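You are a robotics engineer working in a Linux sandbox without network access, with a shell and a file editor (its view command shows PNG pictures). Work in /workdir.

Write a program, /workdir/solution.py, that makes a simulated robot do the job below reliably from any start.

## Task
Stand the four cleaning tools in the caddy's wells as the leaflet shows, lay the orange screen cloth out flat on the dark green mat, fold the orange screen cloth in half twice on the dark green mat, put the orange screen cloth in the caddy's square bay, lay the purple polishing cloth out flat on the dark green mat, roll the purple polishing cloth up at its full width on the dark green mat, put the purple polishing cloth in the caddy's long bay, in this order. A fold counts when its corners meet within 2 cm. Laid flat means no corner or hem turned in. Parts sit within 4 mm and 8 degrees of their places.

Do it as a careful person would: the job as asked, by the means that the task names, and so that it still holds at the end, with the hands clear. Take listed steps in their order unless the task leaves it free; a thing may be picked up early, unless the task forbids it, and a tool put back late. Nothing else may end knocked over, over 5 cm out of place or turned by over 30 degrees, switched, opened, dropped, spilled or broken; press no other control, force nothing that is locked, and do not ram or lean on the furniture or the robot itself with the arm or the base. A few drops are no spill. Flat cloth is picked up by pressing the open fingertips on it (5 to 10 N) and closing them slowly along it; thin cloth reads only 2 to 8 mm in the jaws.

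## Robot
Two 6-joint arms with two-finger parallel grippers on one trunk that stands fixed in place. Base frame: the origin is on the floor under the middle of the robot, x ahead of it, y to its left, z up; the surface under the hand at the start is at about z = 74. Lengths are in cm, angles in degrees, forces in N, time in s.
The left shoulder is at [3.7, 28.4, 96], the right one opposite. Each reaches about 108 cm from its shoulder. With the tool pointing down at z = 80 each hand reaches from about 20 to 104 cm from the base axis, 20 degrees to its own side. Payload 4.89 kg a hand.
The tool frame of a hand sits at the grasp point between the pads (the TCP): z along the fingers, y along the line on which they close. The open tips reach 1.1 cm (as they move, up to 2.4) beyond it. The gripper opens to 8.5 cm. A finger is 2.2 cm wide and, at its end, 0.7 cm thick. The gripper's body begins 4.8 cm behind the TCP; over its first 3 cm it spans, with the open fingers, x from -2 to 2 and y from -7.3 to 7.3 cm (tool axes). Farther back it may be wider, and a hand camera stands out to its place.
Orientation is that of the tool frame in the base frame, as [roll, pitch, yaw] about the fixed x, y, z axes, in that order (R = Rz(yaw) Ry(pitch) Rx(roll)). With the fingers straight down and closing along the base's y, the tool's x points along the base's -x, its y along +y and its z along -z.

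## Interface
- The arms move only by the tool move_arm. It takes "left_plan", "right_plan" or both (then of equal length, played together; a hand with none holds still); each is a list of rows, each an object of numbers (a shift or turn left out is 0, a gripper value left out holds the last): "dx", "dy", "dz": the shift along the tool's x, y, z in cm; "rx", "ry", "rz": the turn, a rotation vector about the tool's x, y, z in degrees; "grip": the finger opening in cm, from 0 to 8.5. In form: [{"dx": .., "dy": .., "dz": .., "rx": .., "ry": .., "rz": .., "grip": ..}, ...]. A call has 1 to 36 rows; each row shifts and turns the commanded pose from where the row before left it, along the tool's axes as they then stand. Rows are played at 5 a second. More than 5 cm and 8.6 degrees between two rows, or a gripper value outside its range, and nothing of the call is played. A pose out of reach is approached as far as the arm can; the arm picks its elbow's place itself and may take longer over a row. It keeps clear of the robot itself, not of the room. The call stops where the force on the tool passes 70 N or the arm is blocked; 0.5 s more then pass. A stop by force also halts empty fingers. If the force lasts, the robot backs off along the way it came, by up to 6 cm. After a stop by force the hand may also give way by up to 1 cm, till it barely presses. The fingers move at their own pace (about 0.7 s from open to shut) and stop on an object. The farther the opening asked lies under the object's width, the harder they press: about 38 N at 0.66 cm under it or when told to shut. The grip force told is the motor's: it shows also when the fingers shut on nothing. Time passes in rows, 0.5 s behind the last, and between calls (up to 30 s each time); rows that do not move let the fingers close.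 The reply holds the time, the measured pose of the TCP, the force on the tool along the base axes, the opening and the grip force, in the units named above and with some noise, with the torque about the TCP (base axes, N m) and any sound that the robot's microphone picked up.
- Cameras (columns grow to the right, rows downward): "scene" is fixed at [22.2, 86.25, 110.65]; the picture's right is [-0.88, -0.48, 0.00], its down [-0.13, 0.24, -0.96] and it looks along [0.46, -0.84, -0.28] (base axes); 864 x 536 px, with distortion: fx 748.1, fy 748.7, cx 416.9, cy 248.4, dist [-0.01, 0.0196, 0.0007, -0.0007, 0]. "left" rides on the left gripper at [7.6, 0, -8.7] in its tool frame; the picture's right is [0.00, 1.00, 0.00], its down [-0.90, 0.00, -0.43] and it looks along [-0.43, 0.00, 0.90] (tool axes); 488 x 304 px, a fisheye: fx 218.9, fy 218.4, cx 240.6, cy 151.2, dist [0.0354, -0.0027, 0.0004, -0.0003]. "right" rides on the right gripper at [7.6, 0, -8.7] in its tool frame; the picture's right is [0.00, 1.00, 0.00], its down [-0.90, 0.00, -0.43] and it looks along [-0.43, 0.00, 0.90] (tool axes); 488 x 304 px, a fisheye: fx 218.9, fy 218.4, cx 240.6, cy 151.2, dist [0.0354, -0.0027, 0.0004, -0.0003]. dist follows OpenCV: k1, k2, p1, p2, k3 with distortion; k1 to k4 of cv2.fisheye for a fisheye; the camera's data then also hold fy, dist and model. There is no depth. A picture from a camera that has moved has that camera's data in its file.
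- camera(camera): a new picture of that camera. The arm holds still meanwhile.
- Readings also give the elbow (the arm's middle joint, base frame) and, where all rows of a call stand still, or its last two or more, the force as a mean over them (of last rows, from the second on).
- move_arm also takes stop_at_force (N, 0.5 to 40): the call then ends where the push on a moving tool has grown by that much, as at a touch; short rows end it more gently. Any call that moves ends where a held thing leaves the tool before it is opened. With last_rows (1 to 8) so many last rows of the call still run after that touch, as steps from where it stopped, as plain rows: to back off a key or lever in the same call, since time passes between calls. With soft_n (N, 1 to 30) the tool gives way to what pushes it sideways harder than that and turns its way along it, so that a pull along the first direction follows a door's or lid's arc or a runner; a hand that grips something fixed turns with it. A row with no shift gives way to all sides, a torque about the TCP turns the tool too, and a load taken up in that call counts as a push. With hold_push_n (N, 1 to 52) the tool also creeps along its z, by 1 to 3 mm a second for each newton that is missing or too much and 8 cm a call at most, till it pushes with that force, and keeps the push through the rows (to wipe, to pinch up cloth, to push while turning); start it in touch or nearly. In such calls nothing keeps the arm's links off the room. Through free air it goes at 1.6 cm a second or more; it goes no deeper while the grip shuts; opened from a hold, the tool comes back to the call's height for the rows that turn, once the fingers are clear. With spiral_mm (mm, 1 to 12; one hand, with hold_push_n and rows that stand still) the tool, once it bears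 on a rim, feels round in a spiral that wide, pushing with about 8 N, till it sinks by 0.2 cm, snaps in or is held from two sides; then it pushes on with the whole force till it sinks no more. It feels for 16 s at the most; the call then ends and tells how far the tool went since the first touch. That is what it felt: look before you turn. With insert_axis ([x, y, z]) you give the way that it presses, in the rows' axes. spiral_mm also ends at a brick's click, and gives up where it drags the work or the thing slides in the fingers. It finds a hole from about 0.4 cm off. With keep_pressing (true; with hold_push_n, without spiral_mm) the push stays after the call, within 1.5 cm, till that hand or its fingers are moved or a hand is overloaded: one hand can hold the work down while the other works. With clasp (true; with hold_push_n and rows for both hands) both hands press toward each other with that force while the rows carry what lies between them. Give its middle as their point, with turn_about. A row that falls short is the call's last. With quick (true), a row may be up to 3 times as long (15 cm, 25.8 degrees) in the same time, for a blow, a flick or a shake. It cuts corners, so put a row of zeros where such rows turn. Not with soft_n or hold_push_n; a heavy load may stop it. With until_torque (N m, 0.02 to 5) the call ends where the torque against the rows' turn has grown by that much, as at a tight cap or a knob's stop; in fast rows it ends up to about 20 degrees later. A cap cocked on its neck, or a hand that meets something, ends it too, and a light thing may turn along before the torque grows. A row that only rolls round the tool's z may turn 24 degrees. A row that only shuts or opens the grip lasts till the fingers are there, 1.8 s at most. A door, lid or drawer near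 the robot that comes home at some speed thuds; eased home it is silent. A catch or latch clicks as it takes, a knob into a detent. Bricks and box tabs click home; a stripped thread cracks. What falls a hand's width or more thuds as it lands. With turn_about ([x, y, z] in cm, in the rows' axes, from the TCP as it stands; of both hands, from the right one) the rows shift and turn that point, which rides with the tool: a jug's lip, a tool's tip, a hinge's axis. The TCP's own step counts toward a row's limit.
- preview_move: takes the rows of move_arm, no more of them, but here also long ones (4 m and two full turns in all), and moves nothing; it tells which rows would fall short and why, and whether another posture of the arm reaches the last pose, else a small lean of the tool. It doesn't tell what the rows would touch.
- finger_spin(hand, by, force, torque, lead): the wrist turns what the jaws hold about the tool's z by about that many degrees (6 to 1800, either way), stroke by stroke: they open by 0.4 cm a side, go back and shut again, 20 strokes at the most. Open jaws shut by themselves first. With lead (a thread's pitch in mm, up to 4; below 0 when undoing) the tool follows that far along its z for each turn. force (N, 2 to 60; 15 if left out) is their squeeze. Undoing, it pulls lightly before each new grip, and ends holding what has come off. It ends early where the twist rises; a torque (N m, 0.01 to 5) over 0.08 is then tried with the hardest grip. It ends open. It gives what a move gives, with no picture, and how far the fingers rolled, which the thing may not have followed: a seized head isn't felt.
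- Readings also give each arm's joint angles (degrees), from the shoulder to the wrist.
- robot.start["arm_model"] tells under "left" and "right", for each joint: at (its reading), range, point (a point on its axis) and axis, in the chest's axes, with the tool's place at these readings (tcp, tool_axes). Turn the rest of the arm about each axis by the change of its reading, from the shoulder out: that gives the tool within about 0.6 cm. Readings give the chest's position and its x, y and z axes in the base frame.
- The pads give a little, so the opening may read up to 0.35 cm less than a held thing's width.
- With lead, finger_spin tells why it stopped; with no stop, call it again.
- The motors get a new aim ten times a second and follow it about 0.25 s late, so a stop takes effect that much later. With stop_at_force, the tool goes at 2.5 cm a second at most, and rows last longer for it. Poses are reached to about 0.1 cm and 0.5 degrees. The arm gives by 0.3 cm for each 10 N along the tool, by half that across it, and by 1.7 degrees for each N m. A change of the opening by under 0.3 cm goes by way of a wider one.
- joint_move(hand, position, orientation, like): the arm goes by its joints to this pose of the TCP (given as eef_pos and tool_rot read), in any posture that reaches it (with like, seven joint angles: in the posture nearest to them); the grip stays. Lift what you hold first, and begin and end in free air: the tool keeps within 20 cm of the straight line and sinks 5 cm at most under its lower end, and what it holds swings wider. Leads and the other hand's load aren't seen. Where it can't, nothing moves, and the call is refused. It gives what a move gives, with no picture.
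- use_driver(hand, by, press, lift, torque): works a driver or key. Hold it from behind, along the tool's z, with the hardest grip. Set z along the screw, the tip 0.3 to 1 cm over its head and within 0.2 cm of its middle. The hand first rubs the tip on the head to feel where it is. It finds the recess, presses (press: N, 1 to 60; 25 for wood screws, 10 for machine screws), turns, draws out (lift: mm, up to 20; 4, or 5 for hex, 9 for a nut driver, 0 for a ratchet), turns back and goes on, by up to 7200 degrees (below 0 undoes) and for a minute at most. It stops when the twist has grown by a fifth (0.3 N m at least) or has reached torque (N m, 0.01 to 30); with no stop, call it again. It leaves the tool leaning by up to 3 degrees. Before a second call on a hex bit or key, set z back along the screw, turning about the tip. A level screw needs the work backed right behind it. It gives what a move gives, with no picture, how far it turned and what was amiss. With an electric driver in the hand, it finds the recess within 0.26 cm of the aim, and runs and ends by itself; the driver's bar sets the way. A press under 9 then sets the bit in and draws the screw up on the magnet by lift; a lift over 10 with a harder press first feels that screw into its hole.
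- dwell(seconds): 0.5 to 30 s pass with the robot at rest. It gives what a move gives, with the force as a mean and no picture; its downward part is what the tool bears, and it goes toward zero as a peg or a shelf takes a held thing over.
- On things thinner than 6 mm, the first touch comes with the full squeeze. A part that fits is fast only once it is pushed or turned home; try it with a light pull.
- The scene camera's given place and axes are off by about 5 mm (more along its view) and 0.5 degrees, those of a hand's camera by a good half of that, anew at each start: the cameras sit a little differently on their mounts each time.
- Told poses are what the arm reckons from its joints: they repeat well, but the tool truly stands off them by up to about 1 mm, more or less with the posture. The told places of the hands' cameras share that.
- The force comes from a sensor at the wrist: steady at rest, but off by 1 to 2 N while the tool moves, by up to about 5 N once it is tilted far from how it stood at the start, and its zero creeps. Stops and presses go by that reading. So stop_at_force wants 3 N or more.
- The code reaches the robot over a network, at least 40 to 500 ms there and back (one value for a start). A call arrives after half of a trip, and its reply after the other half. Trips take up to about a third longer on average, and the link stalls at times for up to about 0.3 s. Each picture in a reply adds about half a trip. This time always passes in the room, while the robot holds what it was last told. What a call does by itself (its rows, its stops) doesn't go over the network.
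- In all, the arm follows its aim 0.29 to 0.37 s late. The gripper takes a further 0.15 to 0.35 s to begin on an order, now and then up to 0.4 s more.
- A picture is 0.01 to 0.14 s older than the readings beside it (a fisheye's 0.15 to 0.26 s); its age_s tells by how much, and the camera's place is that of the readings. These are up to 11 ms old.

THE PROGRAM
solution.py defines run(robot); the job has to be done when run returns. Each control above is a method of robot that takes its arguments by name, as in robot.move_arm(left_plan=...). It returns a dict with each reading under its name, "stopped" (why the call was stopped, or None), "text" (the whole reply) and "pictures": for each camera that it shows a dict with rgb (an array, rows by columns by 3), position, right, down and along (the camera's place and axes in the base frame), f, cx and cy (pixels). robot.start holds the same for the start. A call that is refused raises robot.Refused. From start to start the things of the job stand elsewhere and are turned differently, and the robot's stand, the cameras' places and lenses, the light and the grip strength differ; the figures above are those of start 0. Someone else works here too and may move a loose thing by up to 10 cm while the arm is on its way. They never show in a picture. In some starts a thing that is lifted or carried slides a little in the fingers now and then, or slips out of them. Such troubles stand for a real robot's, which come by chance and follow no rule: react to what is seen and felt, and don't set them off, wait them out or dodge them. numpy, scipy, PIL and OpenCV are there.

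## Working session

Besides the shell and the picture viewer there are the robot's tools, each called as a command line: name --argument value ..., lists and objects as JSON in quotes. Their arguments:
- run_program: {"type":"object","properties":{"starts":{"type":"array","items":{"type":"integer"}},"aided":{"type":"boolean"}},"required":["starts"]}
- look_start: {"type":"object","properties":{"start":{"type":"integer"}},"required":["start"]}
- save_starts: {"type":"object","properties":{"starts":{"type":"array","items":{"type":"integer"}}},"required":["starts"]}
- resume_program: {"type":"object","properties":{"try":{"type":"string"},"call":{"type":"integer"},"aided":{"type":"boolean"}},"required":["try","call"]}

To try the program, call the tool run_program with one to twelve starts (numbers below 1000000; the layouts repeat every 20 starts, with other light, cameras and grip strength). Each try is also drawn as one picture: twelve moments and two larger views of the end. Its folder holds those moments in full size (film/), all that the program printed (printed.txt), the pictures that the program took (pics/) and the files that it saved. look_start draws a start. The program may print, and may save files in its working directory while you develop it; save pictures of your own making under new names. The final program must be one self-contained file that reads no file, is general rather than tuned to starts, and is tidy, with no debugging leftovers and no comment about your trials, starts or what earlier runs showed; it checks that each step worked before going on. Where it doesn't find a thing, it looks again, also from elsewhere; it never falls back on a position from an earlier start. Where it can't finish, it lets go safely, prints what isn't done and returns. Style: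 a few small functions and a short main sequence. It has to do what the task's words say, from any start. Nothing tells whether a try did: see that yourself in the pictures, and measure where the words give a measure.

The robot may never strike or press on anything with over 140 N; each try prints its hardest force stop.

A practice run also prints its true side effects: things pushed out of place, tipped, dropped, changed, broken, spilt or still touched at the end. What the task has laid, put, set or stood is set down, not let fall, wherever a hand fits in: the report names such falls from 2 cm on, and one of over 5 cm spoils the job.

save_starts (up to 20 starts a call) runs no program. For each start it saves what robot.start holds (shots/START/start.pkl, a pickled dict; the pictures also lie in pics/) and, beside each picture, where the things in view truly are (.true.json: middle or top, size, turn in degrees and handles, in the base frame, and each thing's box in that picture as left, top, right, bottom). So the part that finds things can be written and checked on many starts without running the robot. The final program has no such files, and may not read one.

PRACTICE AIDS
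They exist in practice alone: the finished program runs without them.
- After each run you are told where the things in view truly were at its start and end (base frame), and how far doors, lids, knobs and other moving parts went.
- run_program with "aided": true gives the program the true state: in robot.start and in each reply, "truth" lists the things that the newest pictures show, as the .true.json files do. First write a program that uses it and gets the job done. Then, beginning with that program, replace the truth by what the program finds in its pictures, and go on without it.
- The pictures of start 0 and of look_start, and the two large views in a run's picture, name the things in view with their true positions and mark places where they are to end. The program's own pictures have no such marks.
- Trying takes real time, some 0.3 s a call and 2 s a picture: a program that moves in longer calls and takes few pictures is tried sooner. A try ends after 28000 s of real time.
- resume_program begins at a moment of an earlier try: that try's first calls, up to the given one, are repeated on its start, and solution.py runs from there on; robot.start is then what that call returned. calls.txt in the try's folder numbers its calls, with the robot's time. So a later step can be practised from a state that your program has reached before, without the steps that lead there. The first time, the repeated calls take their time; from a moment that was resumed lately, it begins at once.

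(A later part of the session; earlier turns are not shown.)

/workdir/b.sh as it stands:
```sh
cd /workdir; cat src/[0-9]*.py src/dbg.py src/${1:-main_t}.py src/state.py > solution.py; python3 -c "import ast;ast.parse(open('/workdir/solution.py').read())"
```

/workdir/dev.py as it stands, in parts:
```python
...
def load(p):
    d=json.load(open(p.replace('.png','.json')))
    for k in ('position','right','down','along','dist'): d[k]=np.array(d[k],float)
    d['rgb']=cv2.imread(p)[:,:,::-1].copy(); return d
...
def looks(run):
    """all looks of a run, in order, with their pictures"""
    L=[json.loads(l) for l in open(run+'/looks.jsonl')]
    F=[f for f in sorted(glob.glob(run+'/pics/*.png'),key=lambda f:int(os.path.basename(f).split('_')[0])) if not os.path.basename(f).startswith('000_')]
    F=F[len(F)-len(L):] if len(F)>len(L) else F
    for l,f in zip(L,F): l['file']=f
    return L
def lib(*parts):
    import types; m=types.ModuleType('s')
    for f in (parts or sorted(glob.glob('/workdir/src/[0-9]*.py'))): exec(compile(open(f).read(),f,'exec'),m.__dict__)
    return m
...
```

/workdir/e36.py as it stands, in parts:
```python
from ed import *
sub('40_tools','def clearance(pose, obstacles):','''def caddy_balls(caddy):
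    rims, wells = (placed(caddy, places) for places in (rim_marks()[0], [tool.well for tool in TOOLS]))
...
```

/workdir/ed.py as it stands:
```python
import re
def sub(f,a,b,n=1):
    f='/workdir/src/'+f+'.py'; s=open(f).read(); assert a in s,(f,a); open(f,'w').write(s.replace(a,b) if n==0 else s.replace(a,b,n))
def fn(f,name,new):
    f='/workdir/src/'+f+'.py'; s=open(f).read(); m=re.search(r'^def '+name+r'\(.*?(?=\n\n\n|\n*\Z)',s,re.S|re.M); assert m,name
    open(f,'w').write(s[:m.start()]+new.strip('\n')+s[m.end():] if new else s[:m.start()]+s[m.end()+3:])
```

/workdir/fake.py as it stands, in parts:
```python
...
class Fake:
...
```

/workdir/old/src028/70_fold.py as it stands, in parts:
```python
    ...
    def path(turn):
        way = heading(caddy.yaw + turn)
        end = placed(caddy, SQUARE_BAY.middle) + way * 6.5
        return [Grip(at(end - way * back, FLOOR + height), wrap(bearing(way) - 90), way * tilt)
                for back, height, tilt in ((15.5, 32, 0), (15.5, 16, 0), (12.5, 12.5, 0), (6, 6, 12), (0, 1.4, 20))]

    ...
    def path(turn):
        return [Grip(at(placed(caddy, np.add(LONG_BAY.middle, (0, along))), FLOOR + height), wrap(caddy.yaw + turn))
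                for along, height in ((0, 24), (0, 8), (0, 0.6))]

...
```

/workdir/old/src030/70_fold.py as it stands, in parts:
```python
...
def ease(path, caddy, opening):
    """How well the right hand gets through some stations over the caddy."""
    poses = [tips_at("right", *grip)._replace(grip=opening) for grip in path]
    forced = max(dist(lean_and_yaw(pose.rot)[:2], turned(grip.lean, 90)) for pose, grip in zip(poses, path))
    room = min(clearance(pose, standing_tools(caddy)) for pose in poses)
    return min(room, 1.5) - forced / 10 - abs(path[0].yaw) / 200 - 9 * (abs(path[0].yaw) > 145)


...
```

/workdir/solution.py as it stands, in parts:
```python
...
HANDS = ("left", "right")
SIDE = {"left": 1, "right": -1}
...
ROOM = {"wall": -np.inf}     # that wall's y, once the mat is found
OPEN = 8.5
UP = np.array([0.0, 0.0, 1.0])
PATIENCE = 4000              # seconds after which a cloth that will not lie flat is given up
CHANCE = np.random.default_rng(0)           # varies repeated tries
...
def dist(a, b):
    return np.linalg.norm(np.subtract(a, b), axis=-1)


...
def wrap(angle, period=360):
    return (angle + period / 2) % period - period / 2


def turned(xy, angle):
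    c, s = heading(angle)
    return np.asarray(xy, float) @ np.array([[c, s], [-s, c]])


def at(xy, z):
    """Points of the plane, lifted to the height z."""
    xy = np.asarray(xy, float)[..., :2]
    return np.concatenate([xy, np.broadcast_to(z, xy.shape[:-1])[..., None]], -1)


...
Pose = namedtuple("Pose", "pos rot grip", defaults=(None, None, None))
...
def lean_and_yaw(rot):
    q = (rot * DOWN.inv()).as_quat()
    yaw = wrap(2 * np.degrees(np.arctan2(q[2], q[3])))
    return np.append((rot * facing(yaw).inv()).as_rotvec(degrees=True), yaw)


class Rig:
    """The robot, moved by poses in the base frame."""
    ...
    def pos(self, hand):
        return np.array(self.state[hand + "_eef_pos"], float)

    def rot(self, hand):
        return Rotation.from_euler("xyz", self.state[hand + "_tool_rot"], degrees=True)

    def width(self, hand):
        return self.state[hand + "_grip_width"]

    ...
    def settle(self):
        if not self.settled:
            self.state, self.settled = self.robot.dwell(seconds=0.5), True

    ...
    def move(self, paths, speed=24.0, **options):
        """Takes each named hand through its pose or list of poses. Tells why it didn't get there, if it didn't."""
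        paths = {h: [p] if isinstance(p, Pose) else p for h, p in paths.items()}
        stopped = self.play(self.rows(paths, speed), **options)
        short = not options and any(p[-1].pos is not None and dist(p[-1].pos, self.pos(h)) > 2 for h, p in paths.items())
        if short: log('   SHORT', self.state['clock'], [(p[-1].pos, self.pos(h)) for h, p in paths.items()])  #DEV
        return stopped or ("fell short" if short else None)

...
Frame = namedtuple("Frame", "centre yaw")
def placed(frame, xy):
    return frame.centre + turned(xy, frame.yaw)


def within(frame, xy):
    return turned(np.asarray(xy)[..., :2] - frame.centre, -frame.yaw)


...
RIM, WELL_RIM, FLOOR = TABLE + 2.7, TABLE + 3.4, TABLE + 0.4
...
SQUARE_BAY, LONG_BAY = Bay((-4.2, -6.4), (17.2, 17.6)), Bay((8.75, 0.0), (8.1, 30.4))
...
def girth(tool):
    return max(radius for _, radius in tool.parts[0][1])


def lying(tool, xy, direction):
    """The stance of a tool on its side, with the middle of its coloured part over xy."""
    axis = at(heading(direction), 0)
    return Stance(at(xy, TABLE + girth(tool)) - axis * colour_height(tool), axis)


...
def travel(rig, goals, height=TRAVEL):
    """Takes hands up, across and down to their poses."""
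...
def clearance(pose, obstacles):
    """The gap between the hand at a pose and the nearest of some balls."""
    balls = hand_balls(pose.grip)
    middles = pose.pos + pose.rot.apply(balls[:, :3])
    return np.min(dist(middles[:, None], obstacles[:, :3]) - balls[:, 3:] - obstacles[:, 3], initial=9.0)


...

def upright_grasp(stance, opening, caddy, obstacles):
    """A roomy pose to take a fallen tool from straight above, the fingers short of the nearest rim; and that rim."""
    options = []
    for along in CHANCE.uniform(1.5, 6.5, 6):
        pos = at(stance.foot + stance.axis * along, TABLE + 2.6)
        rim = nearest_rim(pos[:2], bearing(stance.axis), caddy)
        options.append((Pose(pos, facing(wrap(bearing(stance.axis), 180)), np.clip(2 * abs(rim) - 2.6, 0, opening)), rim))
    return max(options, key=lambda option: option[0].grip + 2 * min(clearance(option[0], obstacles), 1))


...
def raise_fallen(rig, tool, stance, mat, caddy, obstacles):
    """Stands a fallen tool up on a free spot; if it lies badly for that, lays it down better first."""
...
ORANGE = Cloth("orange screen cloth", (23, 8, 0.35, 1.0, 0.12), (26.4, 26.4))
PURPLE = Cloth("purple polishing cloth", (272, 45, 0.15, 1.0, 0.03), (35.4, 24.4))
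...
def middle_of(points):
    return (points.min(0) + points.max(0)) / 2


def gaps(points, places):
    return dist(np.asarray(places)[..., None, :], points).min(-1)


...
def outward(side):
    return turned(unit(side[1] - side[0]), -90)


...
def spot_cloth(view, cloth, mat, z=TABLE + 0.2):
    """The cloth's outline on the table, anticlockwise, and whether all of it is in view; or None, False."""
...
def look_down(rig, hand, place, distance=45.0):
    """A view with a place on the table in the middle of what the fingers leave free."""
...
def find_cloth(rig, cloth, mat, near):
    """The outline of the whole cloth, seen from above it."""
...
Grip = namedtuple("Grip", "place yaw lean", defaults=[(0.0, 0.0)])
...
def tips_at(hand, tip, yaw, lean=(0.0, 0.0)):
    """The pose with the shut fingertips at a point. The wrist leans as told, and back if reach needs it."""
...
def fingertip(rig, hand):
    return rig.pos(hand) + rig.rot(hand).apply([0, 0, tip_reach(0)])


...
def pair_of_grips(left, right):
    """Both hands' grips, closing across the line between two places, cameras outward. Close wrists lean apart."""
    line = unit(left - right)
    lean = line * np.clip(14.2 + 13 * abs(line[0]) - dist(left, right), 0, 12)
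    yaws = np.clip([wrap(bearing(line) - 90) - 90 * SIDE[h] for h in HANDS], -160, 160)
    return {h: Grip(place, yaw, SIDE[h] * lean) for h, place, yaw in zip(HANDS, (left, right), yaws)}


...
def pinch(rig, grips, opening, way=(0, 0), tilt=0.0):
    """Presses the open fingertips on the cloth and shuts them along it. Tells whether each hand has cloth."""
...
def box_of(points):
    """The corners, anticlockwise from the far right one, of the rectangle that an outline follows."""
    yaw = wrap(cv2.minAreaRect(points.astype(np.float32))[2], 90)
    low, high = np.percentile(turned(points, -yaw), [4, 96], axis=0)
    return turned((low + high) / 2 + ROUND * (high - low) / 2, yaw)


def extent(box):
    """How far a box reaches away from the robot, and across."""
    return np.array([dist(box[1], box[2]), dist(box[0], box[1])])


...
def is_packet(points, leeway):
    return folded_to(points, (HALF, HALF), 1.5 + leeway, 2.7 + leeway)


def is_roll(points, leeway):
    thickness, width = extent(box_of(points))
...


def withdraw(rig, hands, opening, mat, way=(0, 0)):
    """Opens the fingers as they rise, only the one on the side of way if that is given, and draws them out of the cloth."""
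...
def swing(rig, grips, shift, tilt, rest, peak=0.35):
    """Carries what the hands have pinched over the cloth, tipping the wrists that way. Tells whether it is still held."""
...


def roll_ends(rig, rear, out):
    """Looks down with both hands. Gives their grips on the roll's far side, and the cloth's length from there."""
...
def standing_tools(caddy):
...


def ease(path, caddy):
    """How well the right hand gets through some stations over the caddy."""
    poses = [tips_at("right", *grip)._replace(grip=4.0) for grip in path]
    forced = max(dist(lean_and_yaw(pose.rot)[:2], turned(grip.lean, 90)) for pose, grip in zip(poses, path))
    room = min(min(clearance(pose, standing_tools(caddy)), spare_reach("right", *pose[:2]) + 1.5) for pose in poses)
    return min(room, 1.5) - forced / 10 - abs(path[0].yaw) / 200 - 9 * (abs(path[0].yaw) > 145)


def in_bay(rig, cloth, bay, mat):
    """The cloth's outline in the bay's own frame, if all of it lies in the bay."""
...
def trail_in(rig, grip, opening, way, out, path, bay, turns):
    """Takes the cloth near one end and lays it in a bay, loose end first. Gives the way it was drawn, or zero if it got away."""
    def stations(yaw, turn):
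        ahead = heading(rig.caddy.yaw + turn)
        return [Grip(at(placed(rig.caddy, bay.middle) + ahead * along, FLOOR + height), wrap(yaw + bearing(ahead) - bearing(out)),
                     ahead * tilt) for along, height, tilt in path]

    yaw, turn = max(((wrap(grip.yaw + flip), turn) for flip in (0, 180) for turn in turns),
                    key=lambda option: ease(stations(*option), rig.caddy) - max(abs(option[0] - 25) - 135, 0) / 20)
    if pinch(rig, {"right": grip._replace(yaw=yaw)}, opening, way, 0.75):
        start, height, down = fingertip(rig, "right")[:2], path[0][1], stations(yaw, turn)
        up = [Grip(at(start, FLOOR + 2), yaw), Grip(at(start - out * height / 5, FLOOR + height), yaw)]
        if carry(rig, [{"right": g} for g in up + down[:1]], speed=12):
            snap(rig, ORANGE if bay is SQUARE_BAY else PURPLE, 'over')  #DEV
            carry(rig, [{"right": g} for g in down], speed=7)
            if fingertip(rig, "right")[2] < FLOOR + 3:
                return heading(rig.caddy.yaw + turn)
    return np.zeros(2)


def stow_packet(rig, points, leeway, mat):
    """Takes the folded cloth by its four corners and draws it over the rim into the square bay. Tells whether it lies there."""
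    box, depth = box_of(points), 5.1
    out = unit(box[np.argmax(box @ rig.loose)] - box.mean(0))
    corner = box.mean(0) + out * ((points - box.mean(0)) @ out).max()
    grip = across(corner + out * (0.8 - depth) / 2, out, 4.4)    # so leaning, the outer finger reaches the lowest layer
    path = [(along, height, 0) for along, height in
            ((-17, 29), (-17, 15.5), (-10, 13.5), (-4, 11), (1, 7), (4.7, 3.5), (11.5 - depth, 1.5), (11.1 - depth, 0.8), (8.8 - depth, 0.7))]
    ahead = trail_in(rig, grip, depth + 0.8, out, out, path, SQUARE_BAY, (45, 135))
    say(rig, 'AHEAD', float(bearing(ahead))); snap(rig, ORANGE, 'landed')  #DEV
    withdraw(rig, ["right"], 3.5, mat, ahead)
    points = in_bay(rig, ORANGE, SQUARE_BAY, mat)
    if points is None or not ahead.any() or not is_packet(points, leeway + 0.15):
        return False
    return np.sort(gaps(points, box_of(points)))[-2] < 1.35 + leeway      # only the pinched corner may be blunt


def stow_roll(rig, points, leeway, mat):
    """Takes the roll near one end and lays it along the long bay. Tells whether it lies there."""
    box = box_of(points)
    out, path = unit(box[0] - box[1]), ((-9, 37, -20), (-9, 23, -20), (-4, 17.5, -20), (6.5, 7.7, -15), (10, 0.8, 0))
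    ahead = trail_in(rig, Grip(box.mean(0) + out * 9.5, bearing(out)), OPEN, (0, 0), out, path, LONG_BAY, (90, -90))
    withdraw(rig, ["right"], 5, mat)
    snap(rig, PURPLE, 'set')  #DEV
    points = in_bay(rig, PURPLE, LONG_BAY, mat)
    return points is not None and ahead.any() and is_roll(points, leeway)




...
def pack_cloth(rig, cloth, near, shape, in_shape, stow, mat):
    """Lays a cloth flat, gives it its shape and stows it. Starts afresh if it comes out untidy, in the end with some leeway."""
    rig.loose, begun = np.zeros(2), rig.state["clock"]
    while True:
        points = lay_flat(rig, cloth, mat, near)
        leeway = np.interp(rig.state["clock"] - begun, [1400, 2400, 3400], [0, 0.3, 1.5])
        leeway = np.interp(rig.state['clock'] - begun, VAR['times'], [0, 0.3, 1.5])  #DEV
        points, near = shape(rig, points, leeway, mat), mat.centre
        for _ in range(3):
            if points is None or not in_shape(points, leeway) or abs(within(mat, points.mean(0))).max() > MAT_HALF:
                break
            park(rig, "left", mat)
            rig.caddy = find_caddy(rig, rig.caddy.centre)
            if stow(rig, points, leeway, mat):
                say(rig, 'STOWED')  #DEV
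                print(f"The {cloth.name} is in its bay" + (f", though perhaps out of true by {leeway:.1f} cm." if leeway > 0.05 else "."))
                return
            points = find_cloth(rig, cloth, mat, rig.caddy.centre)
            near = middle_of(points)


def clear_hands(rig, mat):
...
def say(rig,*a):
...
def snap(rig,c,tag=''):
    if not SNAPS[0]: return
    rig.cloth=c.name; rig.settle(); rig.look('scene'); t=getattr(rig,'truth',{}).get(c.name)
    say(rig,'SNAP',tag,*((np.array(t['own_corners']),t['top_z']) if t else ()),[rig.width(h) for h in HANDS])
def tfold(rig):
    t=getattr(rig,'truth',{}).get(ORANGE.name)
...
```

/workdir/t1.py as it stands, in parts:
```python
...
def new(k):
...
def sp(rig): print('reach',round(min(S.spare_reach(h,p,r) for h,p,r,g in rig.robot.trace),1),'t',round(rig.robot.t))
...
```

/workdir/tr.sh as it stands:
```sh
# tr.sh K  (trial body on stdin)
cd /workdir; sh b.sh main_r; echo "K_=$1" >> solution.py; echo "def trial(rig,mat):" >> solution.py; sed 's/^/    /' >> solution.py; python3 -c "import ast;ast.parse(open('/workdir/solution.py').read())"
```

View /workdir/v/a.png

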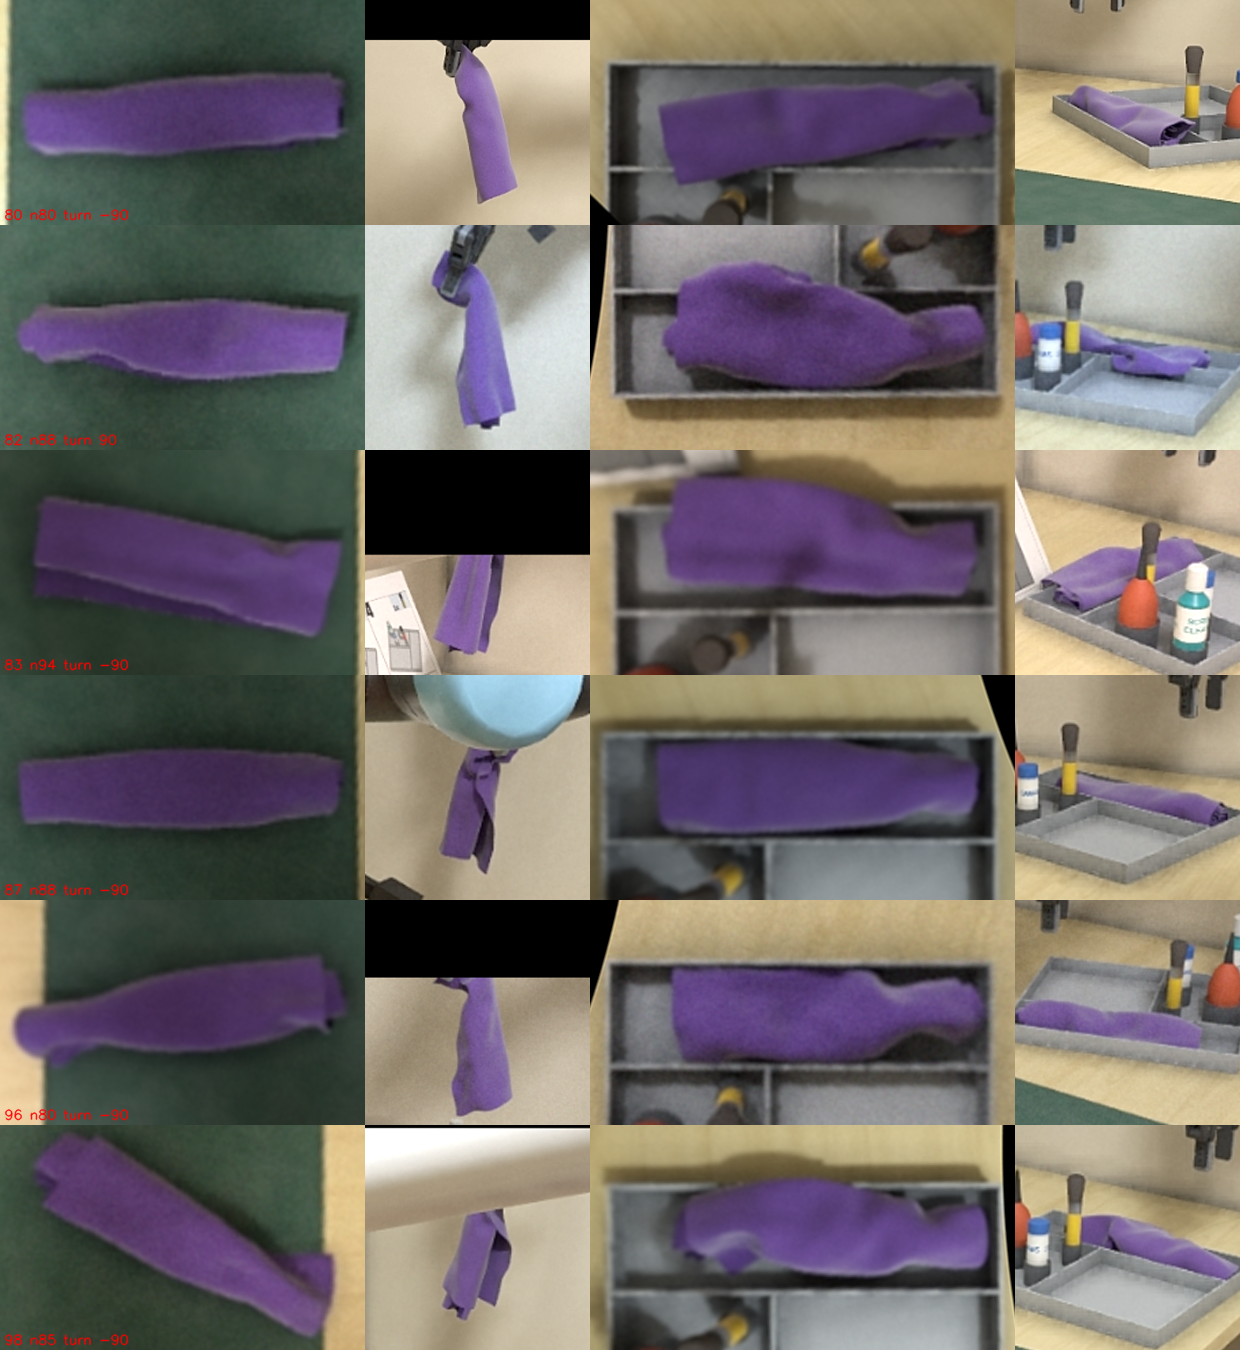

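```bash
cd /workdir && python3 - <<'E'
from ed import *
fn('70_fold','roll_up','''def turn_roll(rig, rear, out, rolled, extra, mat):
    """Pinches the roll's far side and turns it over once. The less the fingers hold, the farther they have to go."""
    bite, rest = 3.5 + rolled / 90, 1.25 + rolled / 24
    opening = bite + 0.6 * (rolled > 2)
    grips = {h: Grip(g.place - out * (bite - opening / 2), g.yaw, out * min(rolled / 14, 1) * 8) for h, g in rear.items()}
    if pinch(rig, grips, opening):
        if rolled > 15:
            rig.move({h: Pose(rig.pos(h) + at(out * 2, 0.4)) for h in HANDS}, speed=6)
        slack = np.interp(np.mean([rig.width(h) for h in HANDS]), [0.3, 0.6], [min(0.9 + rolled / 8, 2.7), 0.6])
        swing(rig, grips, -out * (opening / 2 + rest + slack + extra), 56, rest)
    withdraw(rig, HANDS, 2.5 + rolled / 25, mat)


def roll_up(rig, points, leeway, mat):
    """Turns the far hem in, then turns the roll over and over towards the robot. Gives its outline, or None."""
    box = box_of(points)
    out, rolled, stalled = outward(box[:2]), 0.0, False
    rear = pair_of_grips(*box[:2].mean(0) + np.outer([7.1, -7.1], turned(out, 90)))
    for _ in range(13):
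        turn_roll(rig, rear, out, rolled, 1.0 * stalled, mat)
        snap(rig, PURPLE, 'flip')  #DEV
        rear, left_over = roll_ends(rig, rear, out)
        rolled, stalled = PURPLE.size[0] - left_over, PURPLE.size[0] - left_over < rolled + 0.8
        if left_over < 8 or rear["left"].place[0] < mat.centre[0] - 9:
            break
    if left_over < 8:
        pinch(rig, pair_of_grips(*(g.place - out * left_over / 2 + turned(out, 90) * SIDE[h] * 2 for h, g in rear.items())), OPEN)
        withdraw(rig, HANDS, 5, mat)        # squeezed at its ends, the roll stays shut
    points = find_cloth(rig, PURPLE, mat, mat.centre)
    say(rig, 'ACT', 'rolled', extent(box_of(points)))  #DEV
    return points if is_roll(points, leeway) else None
''')
sub('70_fold','def ease(path, caddy):','def ease(path, caddy, opening=4.0):')
sub('70_fold','_replace(grip=4.0) for grip in path','_replace(grip=opening) for grip in path')
fn('70_fold','in_bay','''def frame_of(bay, caddy):
    return Frame(placed(caddy, bay.middle), caddy.yaw)


def seen_at(rig, cloth, bay, mat):
    """The cloth's outline in a bay's own frame, as it looks from over that bay; or None."""
    view = look_down(rig, "right", frame_of(bay, rig.caddy).centre, 40)
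    points, _ = spot_cloth(view, cloth, mat, FLOOR + 1.5)
    return None if points is None else within(frame_of(bay, rig.caddy), points)


def overhang(points, bay):
    """How far an outline, in a bay's own frame, reaches beyond the bay's rims."""
    return np.inf if points is None else np.max(abs(points) - np.divide(bay.size, 2)) - 0.6


def tuck_in(rig, points):
    """Sweeps what lies on a side of the long bay into it, with the shut fingertips just over the rim. Tells whether it could."""
    def stroke(x, y, turn):
        places = placed(frame_of(LONG_BAY, rig.caddy), [(x + np.sign(x) * 1.7, y), (np.sign(x) * (half - 0.2), y)])
        return [Grip(at(place, RIM + 0.5), wrap(rig.caddy.yaw + turn)) for place in places]

    half = LONG_BAY.size[0] / 2
    options = [(abs(x), stroke(x, y, turn)) for x, y in points[::4] if abs(x) > half + 0.2 for turn in range(0, 360, 90)]
    options = [(reach + room, path) for reach, path in options if (room := ease(path, rig.caddy, 0)) > -0.3]
    if not options:
        return False
    start, end = (tips_at("right", *grip)._replace(grip=0) for grip in max(options, key=lambda option: option[0])[1])
    return not (travel(rig, {"right": start}) or rig.move({"right": end}, speed=3))
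''')
sub('70_fold','''    points = in_bay(rig, ORANGE, SQUARE_BAY, mat)
    if points is None or not ahead.any() or''','''    points = seen_at(rig, ORANGE, SQUARE_BAY, mat)
    if not ahead.any() or overhang(points, SQUARE_BAY) > 0 or''')
sub('70_fold','''    points = in_bay(rig, PURPLE, LONG_BAY, mat)
    return points is not None and ahead.any() and is_roll(points, leeway)
''','''    points = seen_at(rig, PURPLE, LONG_BAY, mat)
    for _ in range(4):
        if not (0 < overhang(points, LONG_BAY) < 4.5 and tuck_in(rig, points)):
            break
        points = seen_at(rig, PURPLE, LONG_BAY, mat)
    return ahead.any() and overhang(points, LONG_BAY) <= 0 and is_roll(points, leeway + 0.4)
''')
sub('70_fold','''            snap(rig, ORANGE if bay is SQUARE_BAY else PURPLE, 'over')  #DEV
''','''            rig.settle()
            snap(rig, ORANGE if bay is SQUARE_BAY else PURPLE, 'over')  #DEV
''')
sub('40_tools','np.clip(2 * abs(rim) - 2.6, 0, opening)','np.clip(2 * abs(rim) - 3, 0, opening)')
sub('40_tools','upright_grasp(stance, opening, caddy, obstacles)\n        if abs(rim) < girth(tool) + 1.7','upright_grasp(stance, opening - 0.7, caddy, obstacles)\n        if abs(rim) < girth(tool) + 1.9')
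sub('10_core','PATIENCE = 4000 ','PATIENCE = 4400 ')
sub('80_main','''            near = middle_of(points)
''','''            near = middle_of(points)
        print(f"The {cloth.name} came out untidy and is laid out again.")
''')
E
cat > fin.py <<'E'
import glob,re,ast,builtins
s=''.join(open(f).read().strip('\n')+'\n\n\n' for f in sorted(glob.glob('/workdir/src/[0-9]*.py')))
s='\n'.join(l for l in s.split('\n') if not l.endswith('#DEV')).rstrip('\n')+'\n'
s=re.sub(r'\n{4,}','\n\n\n',s)
open('/workdir/solution.py','w').write(s)
import symtable
g={}; exec(s,g)
def walk(t):
    for y in t.get_symbols():
        if y.is_global() and y.is_referenced() and y.get_name() not in g and not hasattr(builtins,y.get_name()): print('UNDEFINED',y.get_name(),t.get_name())
    for c in t.get_children(): walk(c)
walk(symtable.symtable(s,'s','exec'))
for n in g:
    if not n.startswith('__') and len(re.findall(r'\b'+n+r'\b',s))<2: print('unused',n)
import inspect
for c in ast.walk(ast.parse(s)):
    if isinstance(c,ast.Call) and isinstance(c.func,ast.Name) and inspect.isfunction(g.get(c.func.id)) and not any(isinstance(a,ast.Starred) for a in c.args):
        try: inspect.signature(g[c.func.id]).bind(*c.args,**{k.arg:0 for k in c.keywords if k.arg})
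        except TypeError as e: print('ARGS',c.func.id,c.lineno,e)
    if isinstance(c,ast.FunctionDef):
        used={n.id for n in ast.walk(c) if isinstance(n,ast.Name) and isinstance(n.ctx,ast.Load)}
        for a in [a.arg for a in c.args.args]+[n.id for n in ast.walk(c) if isinstance(n,ast.Name) and isinstance(n.ctx,ast.Store)]:
            if a not in used and a not in('_','self'): print('unused local',c.name,a)
print(len(s.split('\n')),'lines')
E
python3 fin.py; grep -n -i -e VAR -e 'say(' -e 'snap(' -e 'log(' -e DEV -e 'peek' solution.py; cat fake.py | head -40
cat > t2.py <<'E'
from dev import *
from fake import Fake
S=lib('solution.py')
for run in ('061','063'):
  for d in sorted(glob.glob(f'runs/{run}_start*')):
    if not os.path.exists(d+'/state.pkl'): continue
    m,mat,c=pickle.load(open(d+'/state.pkl','rb')); L=looks(d); mat=S.Frame(*mat); S.ROOM['wall']=mat.centre[1]-76
    for l in L:
        if 'in_bay' in l['by']:
            rig=S.Rig(Fake()); rig.caddy=S.Frame(*c); S.Rig.look=lambda s,h:view(S,l)
            if 'stow_roll' in l['by']:
                P=S.seen_at(rig,S.PURPLE,S.LONG_BAY,mat); o=S.overhang(P,S.LONG_BAY)
                if o>0:
                    n=len(rig.robot.trace); r=S.tuck_in(rig,P); F=S.frame_of(S.LONG_BAY,rig.caddy)
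                    print(d[-11:],'roll',round(o,1),P[abs(P[:,0]).argmax()].round(1),r,S.within(F,S.fingertip(rig,'right')).round(1),S.fingertip(rig,'right')[2].round(1),S.lean_and_yaw(rig.rot('right')).round(),
                      r and round(min(S.clearance(S.Pose(p,ro,g),S.standing_tools(rig.caddy)) for h,p,ro,g in rig.robot.trace[n:]),1))
            else:
                P=S.seen_at(rig,S.ORANGE,S.SQUARE_BAY,mat); K=np.array([t for t in l['truth'] if t['name']==S.ORANGE.name][0]['own_corners'])
                print(d[-11:],'packet',S.overhang(P,S.SQUARE_BAY)<=0,S.is_packet(P,.15),np.sort(S.gaps(P,S.box_of(P)))[-2:].round(2),S.dist(K[:,None,:2],K[:,:2]).max().round(1),S.dist(K[:,None],K).max().round(1))
E
python3 t2.py
```

```text
unused run
1717 lines
24:CHANCE = np.random.default_rng(0)           # varies repeated tries
"""kinematic stand-in for the robot: checks that rows are legal and code runs"""
import numpy as np
from scipy.spatial.transform import Rotation as R
class Fake:
    class Refused(Exception): pass
    def __init__(s):
        s.p={'left':np.array([60,19,103.]),'right':np.array([53,-17,103.])}; s.r={h:R.from_euler('y',180,degrees=True) for h in s.p}; s.g={h:8.5 for h in s.p}; s.t=0; s.start=s.st(); s.trace=[]
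    def st(s):
        d=dict(clock=s.t,stopped=None,text='clock')
        for h in s.p: d.update({h+'_eef_pos':s.p[h].tolist(),h+'_tool_rot':s.r[h].as_euler('xyz',degrees=True).tolist(),h+'_grip_width':max(s.g[h],.24),h+'_grip_force':0,h+'_contact_force':[0,0,0]})
        return d
    def dwell(s,seconds): s.t+=seconds; return s.st()
    def move_arm(s,left_plan=None,right_plan=None,**o):
        if left_plan and right_plan: assert len(left_plan)==len(right_plan)
        for h,P in (('left',left_plan),('right',right_plan)):
            for r in P or []:
                d=np.array([r.get(k,0) for k in('dx','dy','dz')]); w=np.array([r.get(k,0) for k in('rx','ry','rz')],float)
                q=3 if o.get('quick') else 1
                assert np.linalg.norm(d)<=5*q and np.linalg.norm(w)<=8.6*q and 0<=r.get('grip',0)<=8.5,(r,)
                assert all(type(x) in (int,float) for x in r.values()),r
                s.p[h]=s.p[h]+s.r[h].apply(d); s.r[h]=s.r[h]*R.from_rotvec(w,degrees=True); s.g[h]=r.get('grip',s.g[h]); s.trace.append((h,s.p[h],s.r[h],s.g[h]))
        s.t+=len(left_plan or right_plan)/5+.7
        return s.st()
061_start82 packet True True [0.64 1.16] 1.6 3.3
061_start83 packet True True [0.79 2.83] 1.3 3.3
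061_start83 roll 0.6 [5.3 8.8] True [3.8 9.3] 77.2 [  0.   0.   0. -11.] 2.0
061_start86 packet True True [0.39 2.59] 1.8 2.1
061_start86 roll 2.5 [7.1 4.7] True [3.9 5. ] 77.2 [  0.   0.   0. -36.] 3.9
061_start89 packet True True [0.47 1.12] 1.7 3.0
061_start91 packet True True [0.5  2.26] 1.5 1.8
061_start92 packet True True [0.73 1.61] 1.6 3.3
061_start93 packet True True [0.74 1.98] 1.4 2.5
061_start94 packet True True [0.56 1.29] 1.3 3.1
061_start94 roll 1.5 [6.1 9.2] True [3.8 8.2] 77.2 [  0.   0.   0. -14.] 4.4
061_start95 packet False False [1.88 3.13] 13.2 13.2
061_start95 packet True True [1.36 2.41] 2.0 3.2
061_start96 packet True False [0.57 3.04] 2.5 4.1
061_start96 packet True False [1.45 4.27] 2.1 3.8
061_start96 packet True False [0.96 3.11] 2.4 4.0
061_start96 roll 1.4 [-6.1  7.3] True [-3.8  0.3] 77.2 [-0. -0. -0. 17.] 1.0
061_start98 packet False False [1.61 3.66] 14.3 14.3
061_start98 packet True True [0.61 1.54] 1.3 1.9
063_start80 roll 0.8 [-5.5  9.4] True [-3.8  8.9] 77.2 [  0.  -0.   0. -42.] 0.1
063_start82 roll 1.8 [-6.5 -4. ] True [-3.8 -3.8] 77.2 [-0.  0. -0.  7.] 4.9
063_start83 roll 2.4 [7.1 7.3] True [3.9 8.8] 77.2 [  0.   0.   0. -11.] 1.7
063_start98 roll 0.7 [ 5.3 -0.7] True [ 3.9 -0.5] 77.2 [ 0. -0.  0. -5.] 6.0
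```

```bash
cd /workdir && for d in runs/061_start*; do grep -B3 -A1 AHEAD $d/log.txt | grep -e pinched -e AHEAD | sed 's/^\[[^]]*\]//' | tr '\n' ' ' | cut -c1-200; echo " ${d: -2}"; done; grep -e FELT -e 'SNAP over' -e landed -e 'ACT bay' -e 'SNAP felt' runs/061_start96/log.txt | cut -c1-190 | head -30
```

```text
 pinched [0.53] [0.27]  AHEAD 52.4 
 82
 pinched [0.45] [0.2]  AHEAD 34.42 
 83
 pinched [0.51] [0.24]  AHEAD 9.03 
 86
 pinched [0.49] [0.3]  AHEAD 176.47 
 89
 pinched [0.48] [0.24]  AHEAD 8.52 
 91
 pinched [0.49] [0.24]  AHEAD 47.24 
 92
 pinched [0.44] [0.22]  AHEAD 147.53 
 93
 pinched [0.49] [0.28]  AHEAD -58.76 
 94
 pinched [0.74] [0.15]  AHEAD -38.43  pinched [0.47] [0.16]  AHEAD -128.45 
 95
 pinched [0.48] [0.27]  AHEAD 151.52  pinched [0.44] [0.29]  AHEAD 151.52  pinched [0.44] [0.32]  AHEAD 151.5 
 96
 pinched [0.76] [0.21]  AHEAD 39.81  pinched [0.53] [0.26]  AHEAD 39.8 
 98
 99
[667s/1126 p57] SNAP felt [[65.1, 12.3, 74.1], [65.3, 12.3, 74.9], [65.8, 12.0, 74.8], [65.9, 11.2, 75.3]] 75.6 [0.0, 8.52]
[667s/1126 p58] FELT [0.0, 1.53] TF [0.6 0.8 0.9 1.  1.3 1.8] top 1.6
[697s/1201 p60] SNAP over [[81.8, -58.2, 103.5], [82.0, -57.7, 104.8], [82.6, -56.6, 105.2], [82.9, -55.3, 105.7]] 106.0 [8.52, 0.44]
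[706s/1237 p61] SNAP landed [[63.6, -48.5, 75.3], [63.9, -48.0, 76.5], [64.5, -47.0, 77.0], [64.7, -45.7, 77.5]] 77.7 [8.52, 0.44]
[714s/1247 p62] ACT bay [7.97, 8.3] [14.13, 13.64] [0.41, 0.29, 3.04, 0.57] TF [0.6 1.3 1.7 2.4 2.9 4.1] top 3.7
[1399s/2568 p98] SNAP felt [[62.8, 6.3, 75.7], [63.7, 6.5, 75.1], [63.5, 6.9, 74.5], [63.3, 6.6, 74.3]] 75.9 [0.0, 8.52]
[1399s/2569 p99] FELT [0.0, 1.35] TF [0.4 0.7 0.9 1.1 1.5 1.5] top 1.9
[1429s/2667 p101] SNAP over [[82.9, -56.3, 106.7], [82.2, -57.4, 104.8], [81.8, -58.1, 104.3], [81.8, -58.0, 103.7]] 106.7 [8.52, 0.44]
[1438s/2713 p102] SNAP landed [[65.1, -46.4, 78.8], [64.4, -47.5, 76.9], [64.0, -48.3, 76.3], [64.1, -48.1, 75.8]] 78.8 [8.52, 0.44]
[1446s/2726 p103] ACT bay [7.73, 8.51] [14.09, 13.84] [0.31, 0.31, 4.27, 1.45] TF [1.5 1.8 2.1 2.2 3.  3.8] top 5.3
[1822s/3379 p123] SNAP felt [[52.3, 16.1, 74.4], [50.1, 14.0, 74.1], [50.6, 12.3, 75.9], [54.0, 13.3, 74.1]] 77.0 [0.0, 8.52]
[1822s/3380 p124] FELT [0.0, 4.95] TF [2.5 3.1 3.3 4.  4.  4.4] top 3.0
[1865s/3449 p126] SNAP felt [[53.3, 18.5, 74.4], [50.8, 17.1, 74.2], [50.9, 15.1, 75.7], [54.7, 15.5, 74.1]] 76.5 [0.0, 8.52]
[1865s/3450 p127] FELT [0.0, 4.23] TF [2.5 2.9 3.3 4.1 4.2 4.4] top 2.5
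[2138s/3886 p141] SNAP felt [[64.2, 6.4, 75.3], [64.5, 6.8, 75.0], [61.9, 7.1, 74.6], [64.1, 7.1, 74.4]] 76.0 [0.0, 8.48]
[2138s/3887 p142] FELT [0.0, 3.11] TF [0.6 0.8 1.1 2.2 2.5 2.6] top 2.0
[2181s/3948 p144] SNAP felt [[63.7, 9.3, 75.3], [63.6, 9.8, 75.1], [61.4, 9.6, 74.4], [63.6, 9.7, 74.1]] 75.9 [0.0, 8.48]
[2181s/3948 p145] FELT [0.0, 2.17] TF [0.5 1.  1.3 2.2 2.3 2.5] top 1.9
[2211s/4006 p147] SNAP over [[82.7, -57.0, 106.6], [82.1, -58.2, 104.7], [81.3, -59.6, 103.8], [81.8, -57.7, 102.3]] 106.6 [8.52, 0.44]
[2220s/4035 p148] SNAP landed [[64.6, -47.3, 78.7], [64.0, -48.4, 76.8], [63.2, -49.9, 75.9], [63.6, -47.9, 74.7]] 78.7 [8.52, 0.44]
[2228s/4045 p149] ACT bay [8.38, 7.19] [14.28, 12.96] [0.64, 0.55, 3.11, 0.96] TF [1.5 2.1 2.8 2.8 3.3 4. ] top 4.5
[2253s/4095 p150] SNAP felt [[59.7, -45.7, 76.2], [59.5, -46.1, 74.8], [60.1, -48.6, 75.1], [61.5, -46.9, 74.5]] 76.9 [8.52, 0.0]
[2253s/4096 p151] FELT [0.0, 1.8] TF [1.5 2.2 2.3 2.6 2.8 3.1] top 2.9
[2756s/5239 p197] SNAP over [[51.7, -41.8, 110.1], [41.8, -42.5, 93.8], [42.1, -45.7, 93.9], [49.3, -41.4, 114.9]] 116.5 [8.4, 0.72]
[2771s/5275 p199] ACT bay [6.04, 13.64] [9.37, 24.86] [1.51, 3.92, 0.85, 1.02] TF [1.5 2.2 2.3 2.6 2.8 3.1] top 2.9
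```

```bash
cd /workdir && sed -i 's/in_bay/seen_at/g' t1.py && cat >> t1.py <<'E'

rig,mat,cad=new(8)
for t in S.TOOLS:
    for x in (5.7,7.3,8.7,14.6):
        S.raise_fallen(rig,t,S.lying(t,S.placed(cad,(x,-6)),cad.yaw+90),mat,cad,S.standing_tools(cad)[:3])
sp(rig)
E
sh b.sh main_g; python3 t1.py 2>&1 | cut -c1-160 | tail -12; python3 fin.py; cp solution.py old/final_a.py; cp -r src old/src064; tail -48 solution.py
```

```text
open | hang 18.0 | 37.81  | lay | lay | lay | open | hang 18.0 | 34.86  | drag | stroke2 | stroke2 | reach 5.1 t 299
drag | stroke2 | stroke2 | unroll2 | reach -2.5 t 82
folded [13.53, 27.04] | folded [13.85, 13.97] | [0.0, 9.05]  | drawn [13.85, 13.97] | [0.0, 9.05]  | reach 3.2 t 110
reach -1.4 t 126
reach 0.4 t 33
reach 0.4 t 32
reach 0.4 t 31
reach 0.3 t 90
reach 0.3 t 99
reach 0.3 t 106
rolled [35.79, 24.67] | reach 5.8 t 222
reach 5.1 t 133
unused run
1717 lines
        points = seen_at(rig, PURPLE, LONG_BAY, mat)
    return ahead.any() and overhang(points, LONG_BAY) <= 0 and is_roll(points, leeway + 0.4)


# ---------------------------------------------------------------- the job

def pack_cloth(rig, cloth, near, shape, in_shape, stow, mat):
    """Lays a cloth flat, gives it its shape and stows it. Starts afresh if it comes out untidy, in the end with some leeway."""
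    rig.loose, begun = np.zeros(2), rig.state["clock"]
    while True:
        points = lay_flat(rig, cloth, mat, near)
        leeway = np.interp(rig.state["clock"] - begun, [1400, 2400, 3400], [0, 0.3, 1.5])
        points, near = shape(rig, points, leeway, mat), mat.centre
        for _ in range(3):
            if points is None or not in_shape(points, leeway) or abs(within(mat, points.mean(0))).max() > MAT_HALF:
                break
            park(rig, "left", mat)
            rig.caddy = find_caddy(rig, rig.caddy.centre)
            if stow(rig, points, leeway, mat):
                print(f"The {cloth.name} is in its bay" + (f", though perhaps out of true by {leeway:.1f} cm." if leeway > 0.05 else "."))
                return
            points = find_cloth(rig, cloth, mat, rig.caddy.centre)
            near = middle_of(points)
        print(f"The {cloth.name} came out untidy and is laid out again.")


def clear_hands(rig, mat):
    if mat:
        put_down(rig, HANDS, mat)
    travel(rig, {h: reachable(h, at(rig.pos(h), max(rig.pos(h)[2], TRAVEL)), rig.rot(h)) for h in HANDS})


def run(robot):
    rig, mat = Rig(robot), None
    to_do = ["standing the tools in their wells", "folding and stowing the orange cloth", "rolling and stowing the purple cloth"]
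    try:
        mat, views = survey(rig)
        park(rig, "left", mat)
        rig.caddy = find_caddy(rig, mat.centre + [3, -47])
        stand_tools(rig, mat, views)
        to_do.pop(0)
        pack_cloth(rig, ORANGE, mat.centre + [-7, 33], fold_twice, is_packet, stow_packet, mat)
        to_do.pop(0)
        pack_cloth(rig, PURPLE, mat.centre + [16, 32], roll_up, is_roll, stow_roll, mat)
        print("The caddy is packed.")
    except (Failed, robot.Refused) as trouble:
        print(f"Stopped, because {trouble}. Not done: {'; '.join(to_do)}.")
    clear_hands(rig, mat)
```

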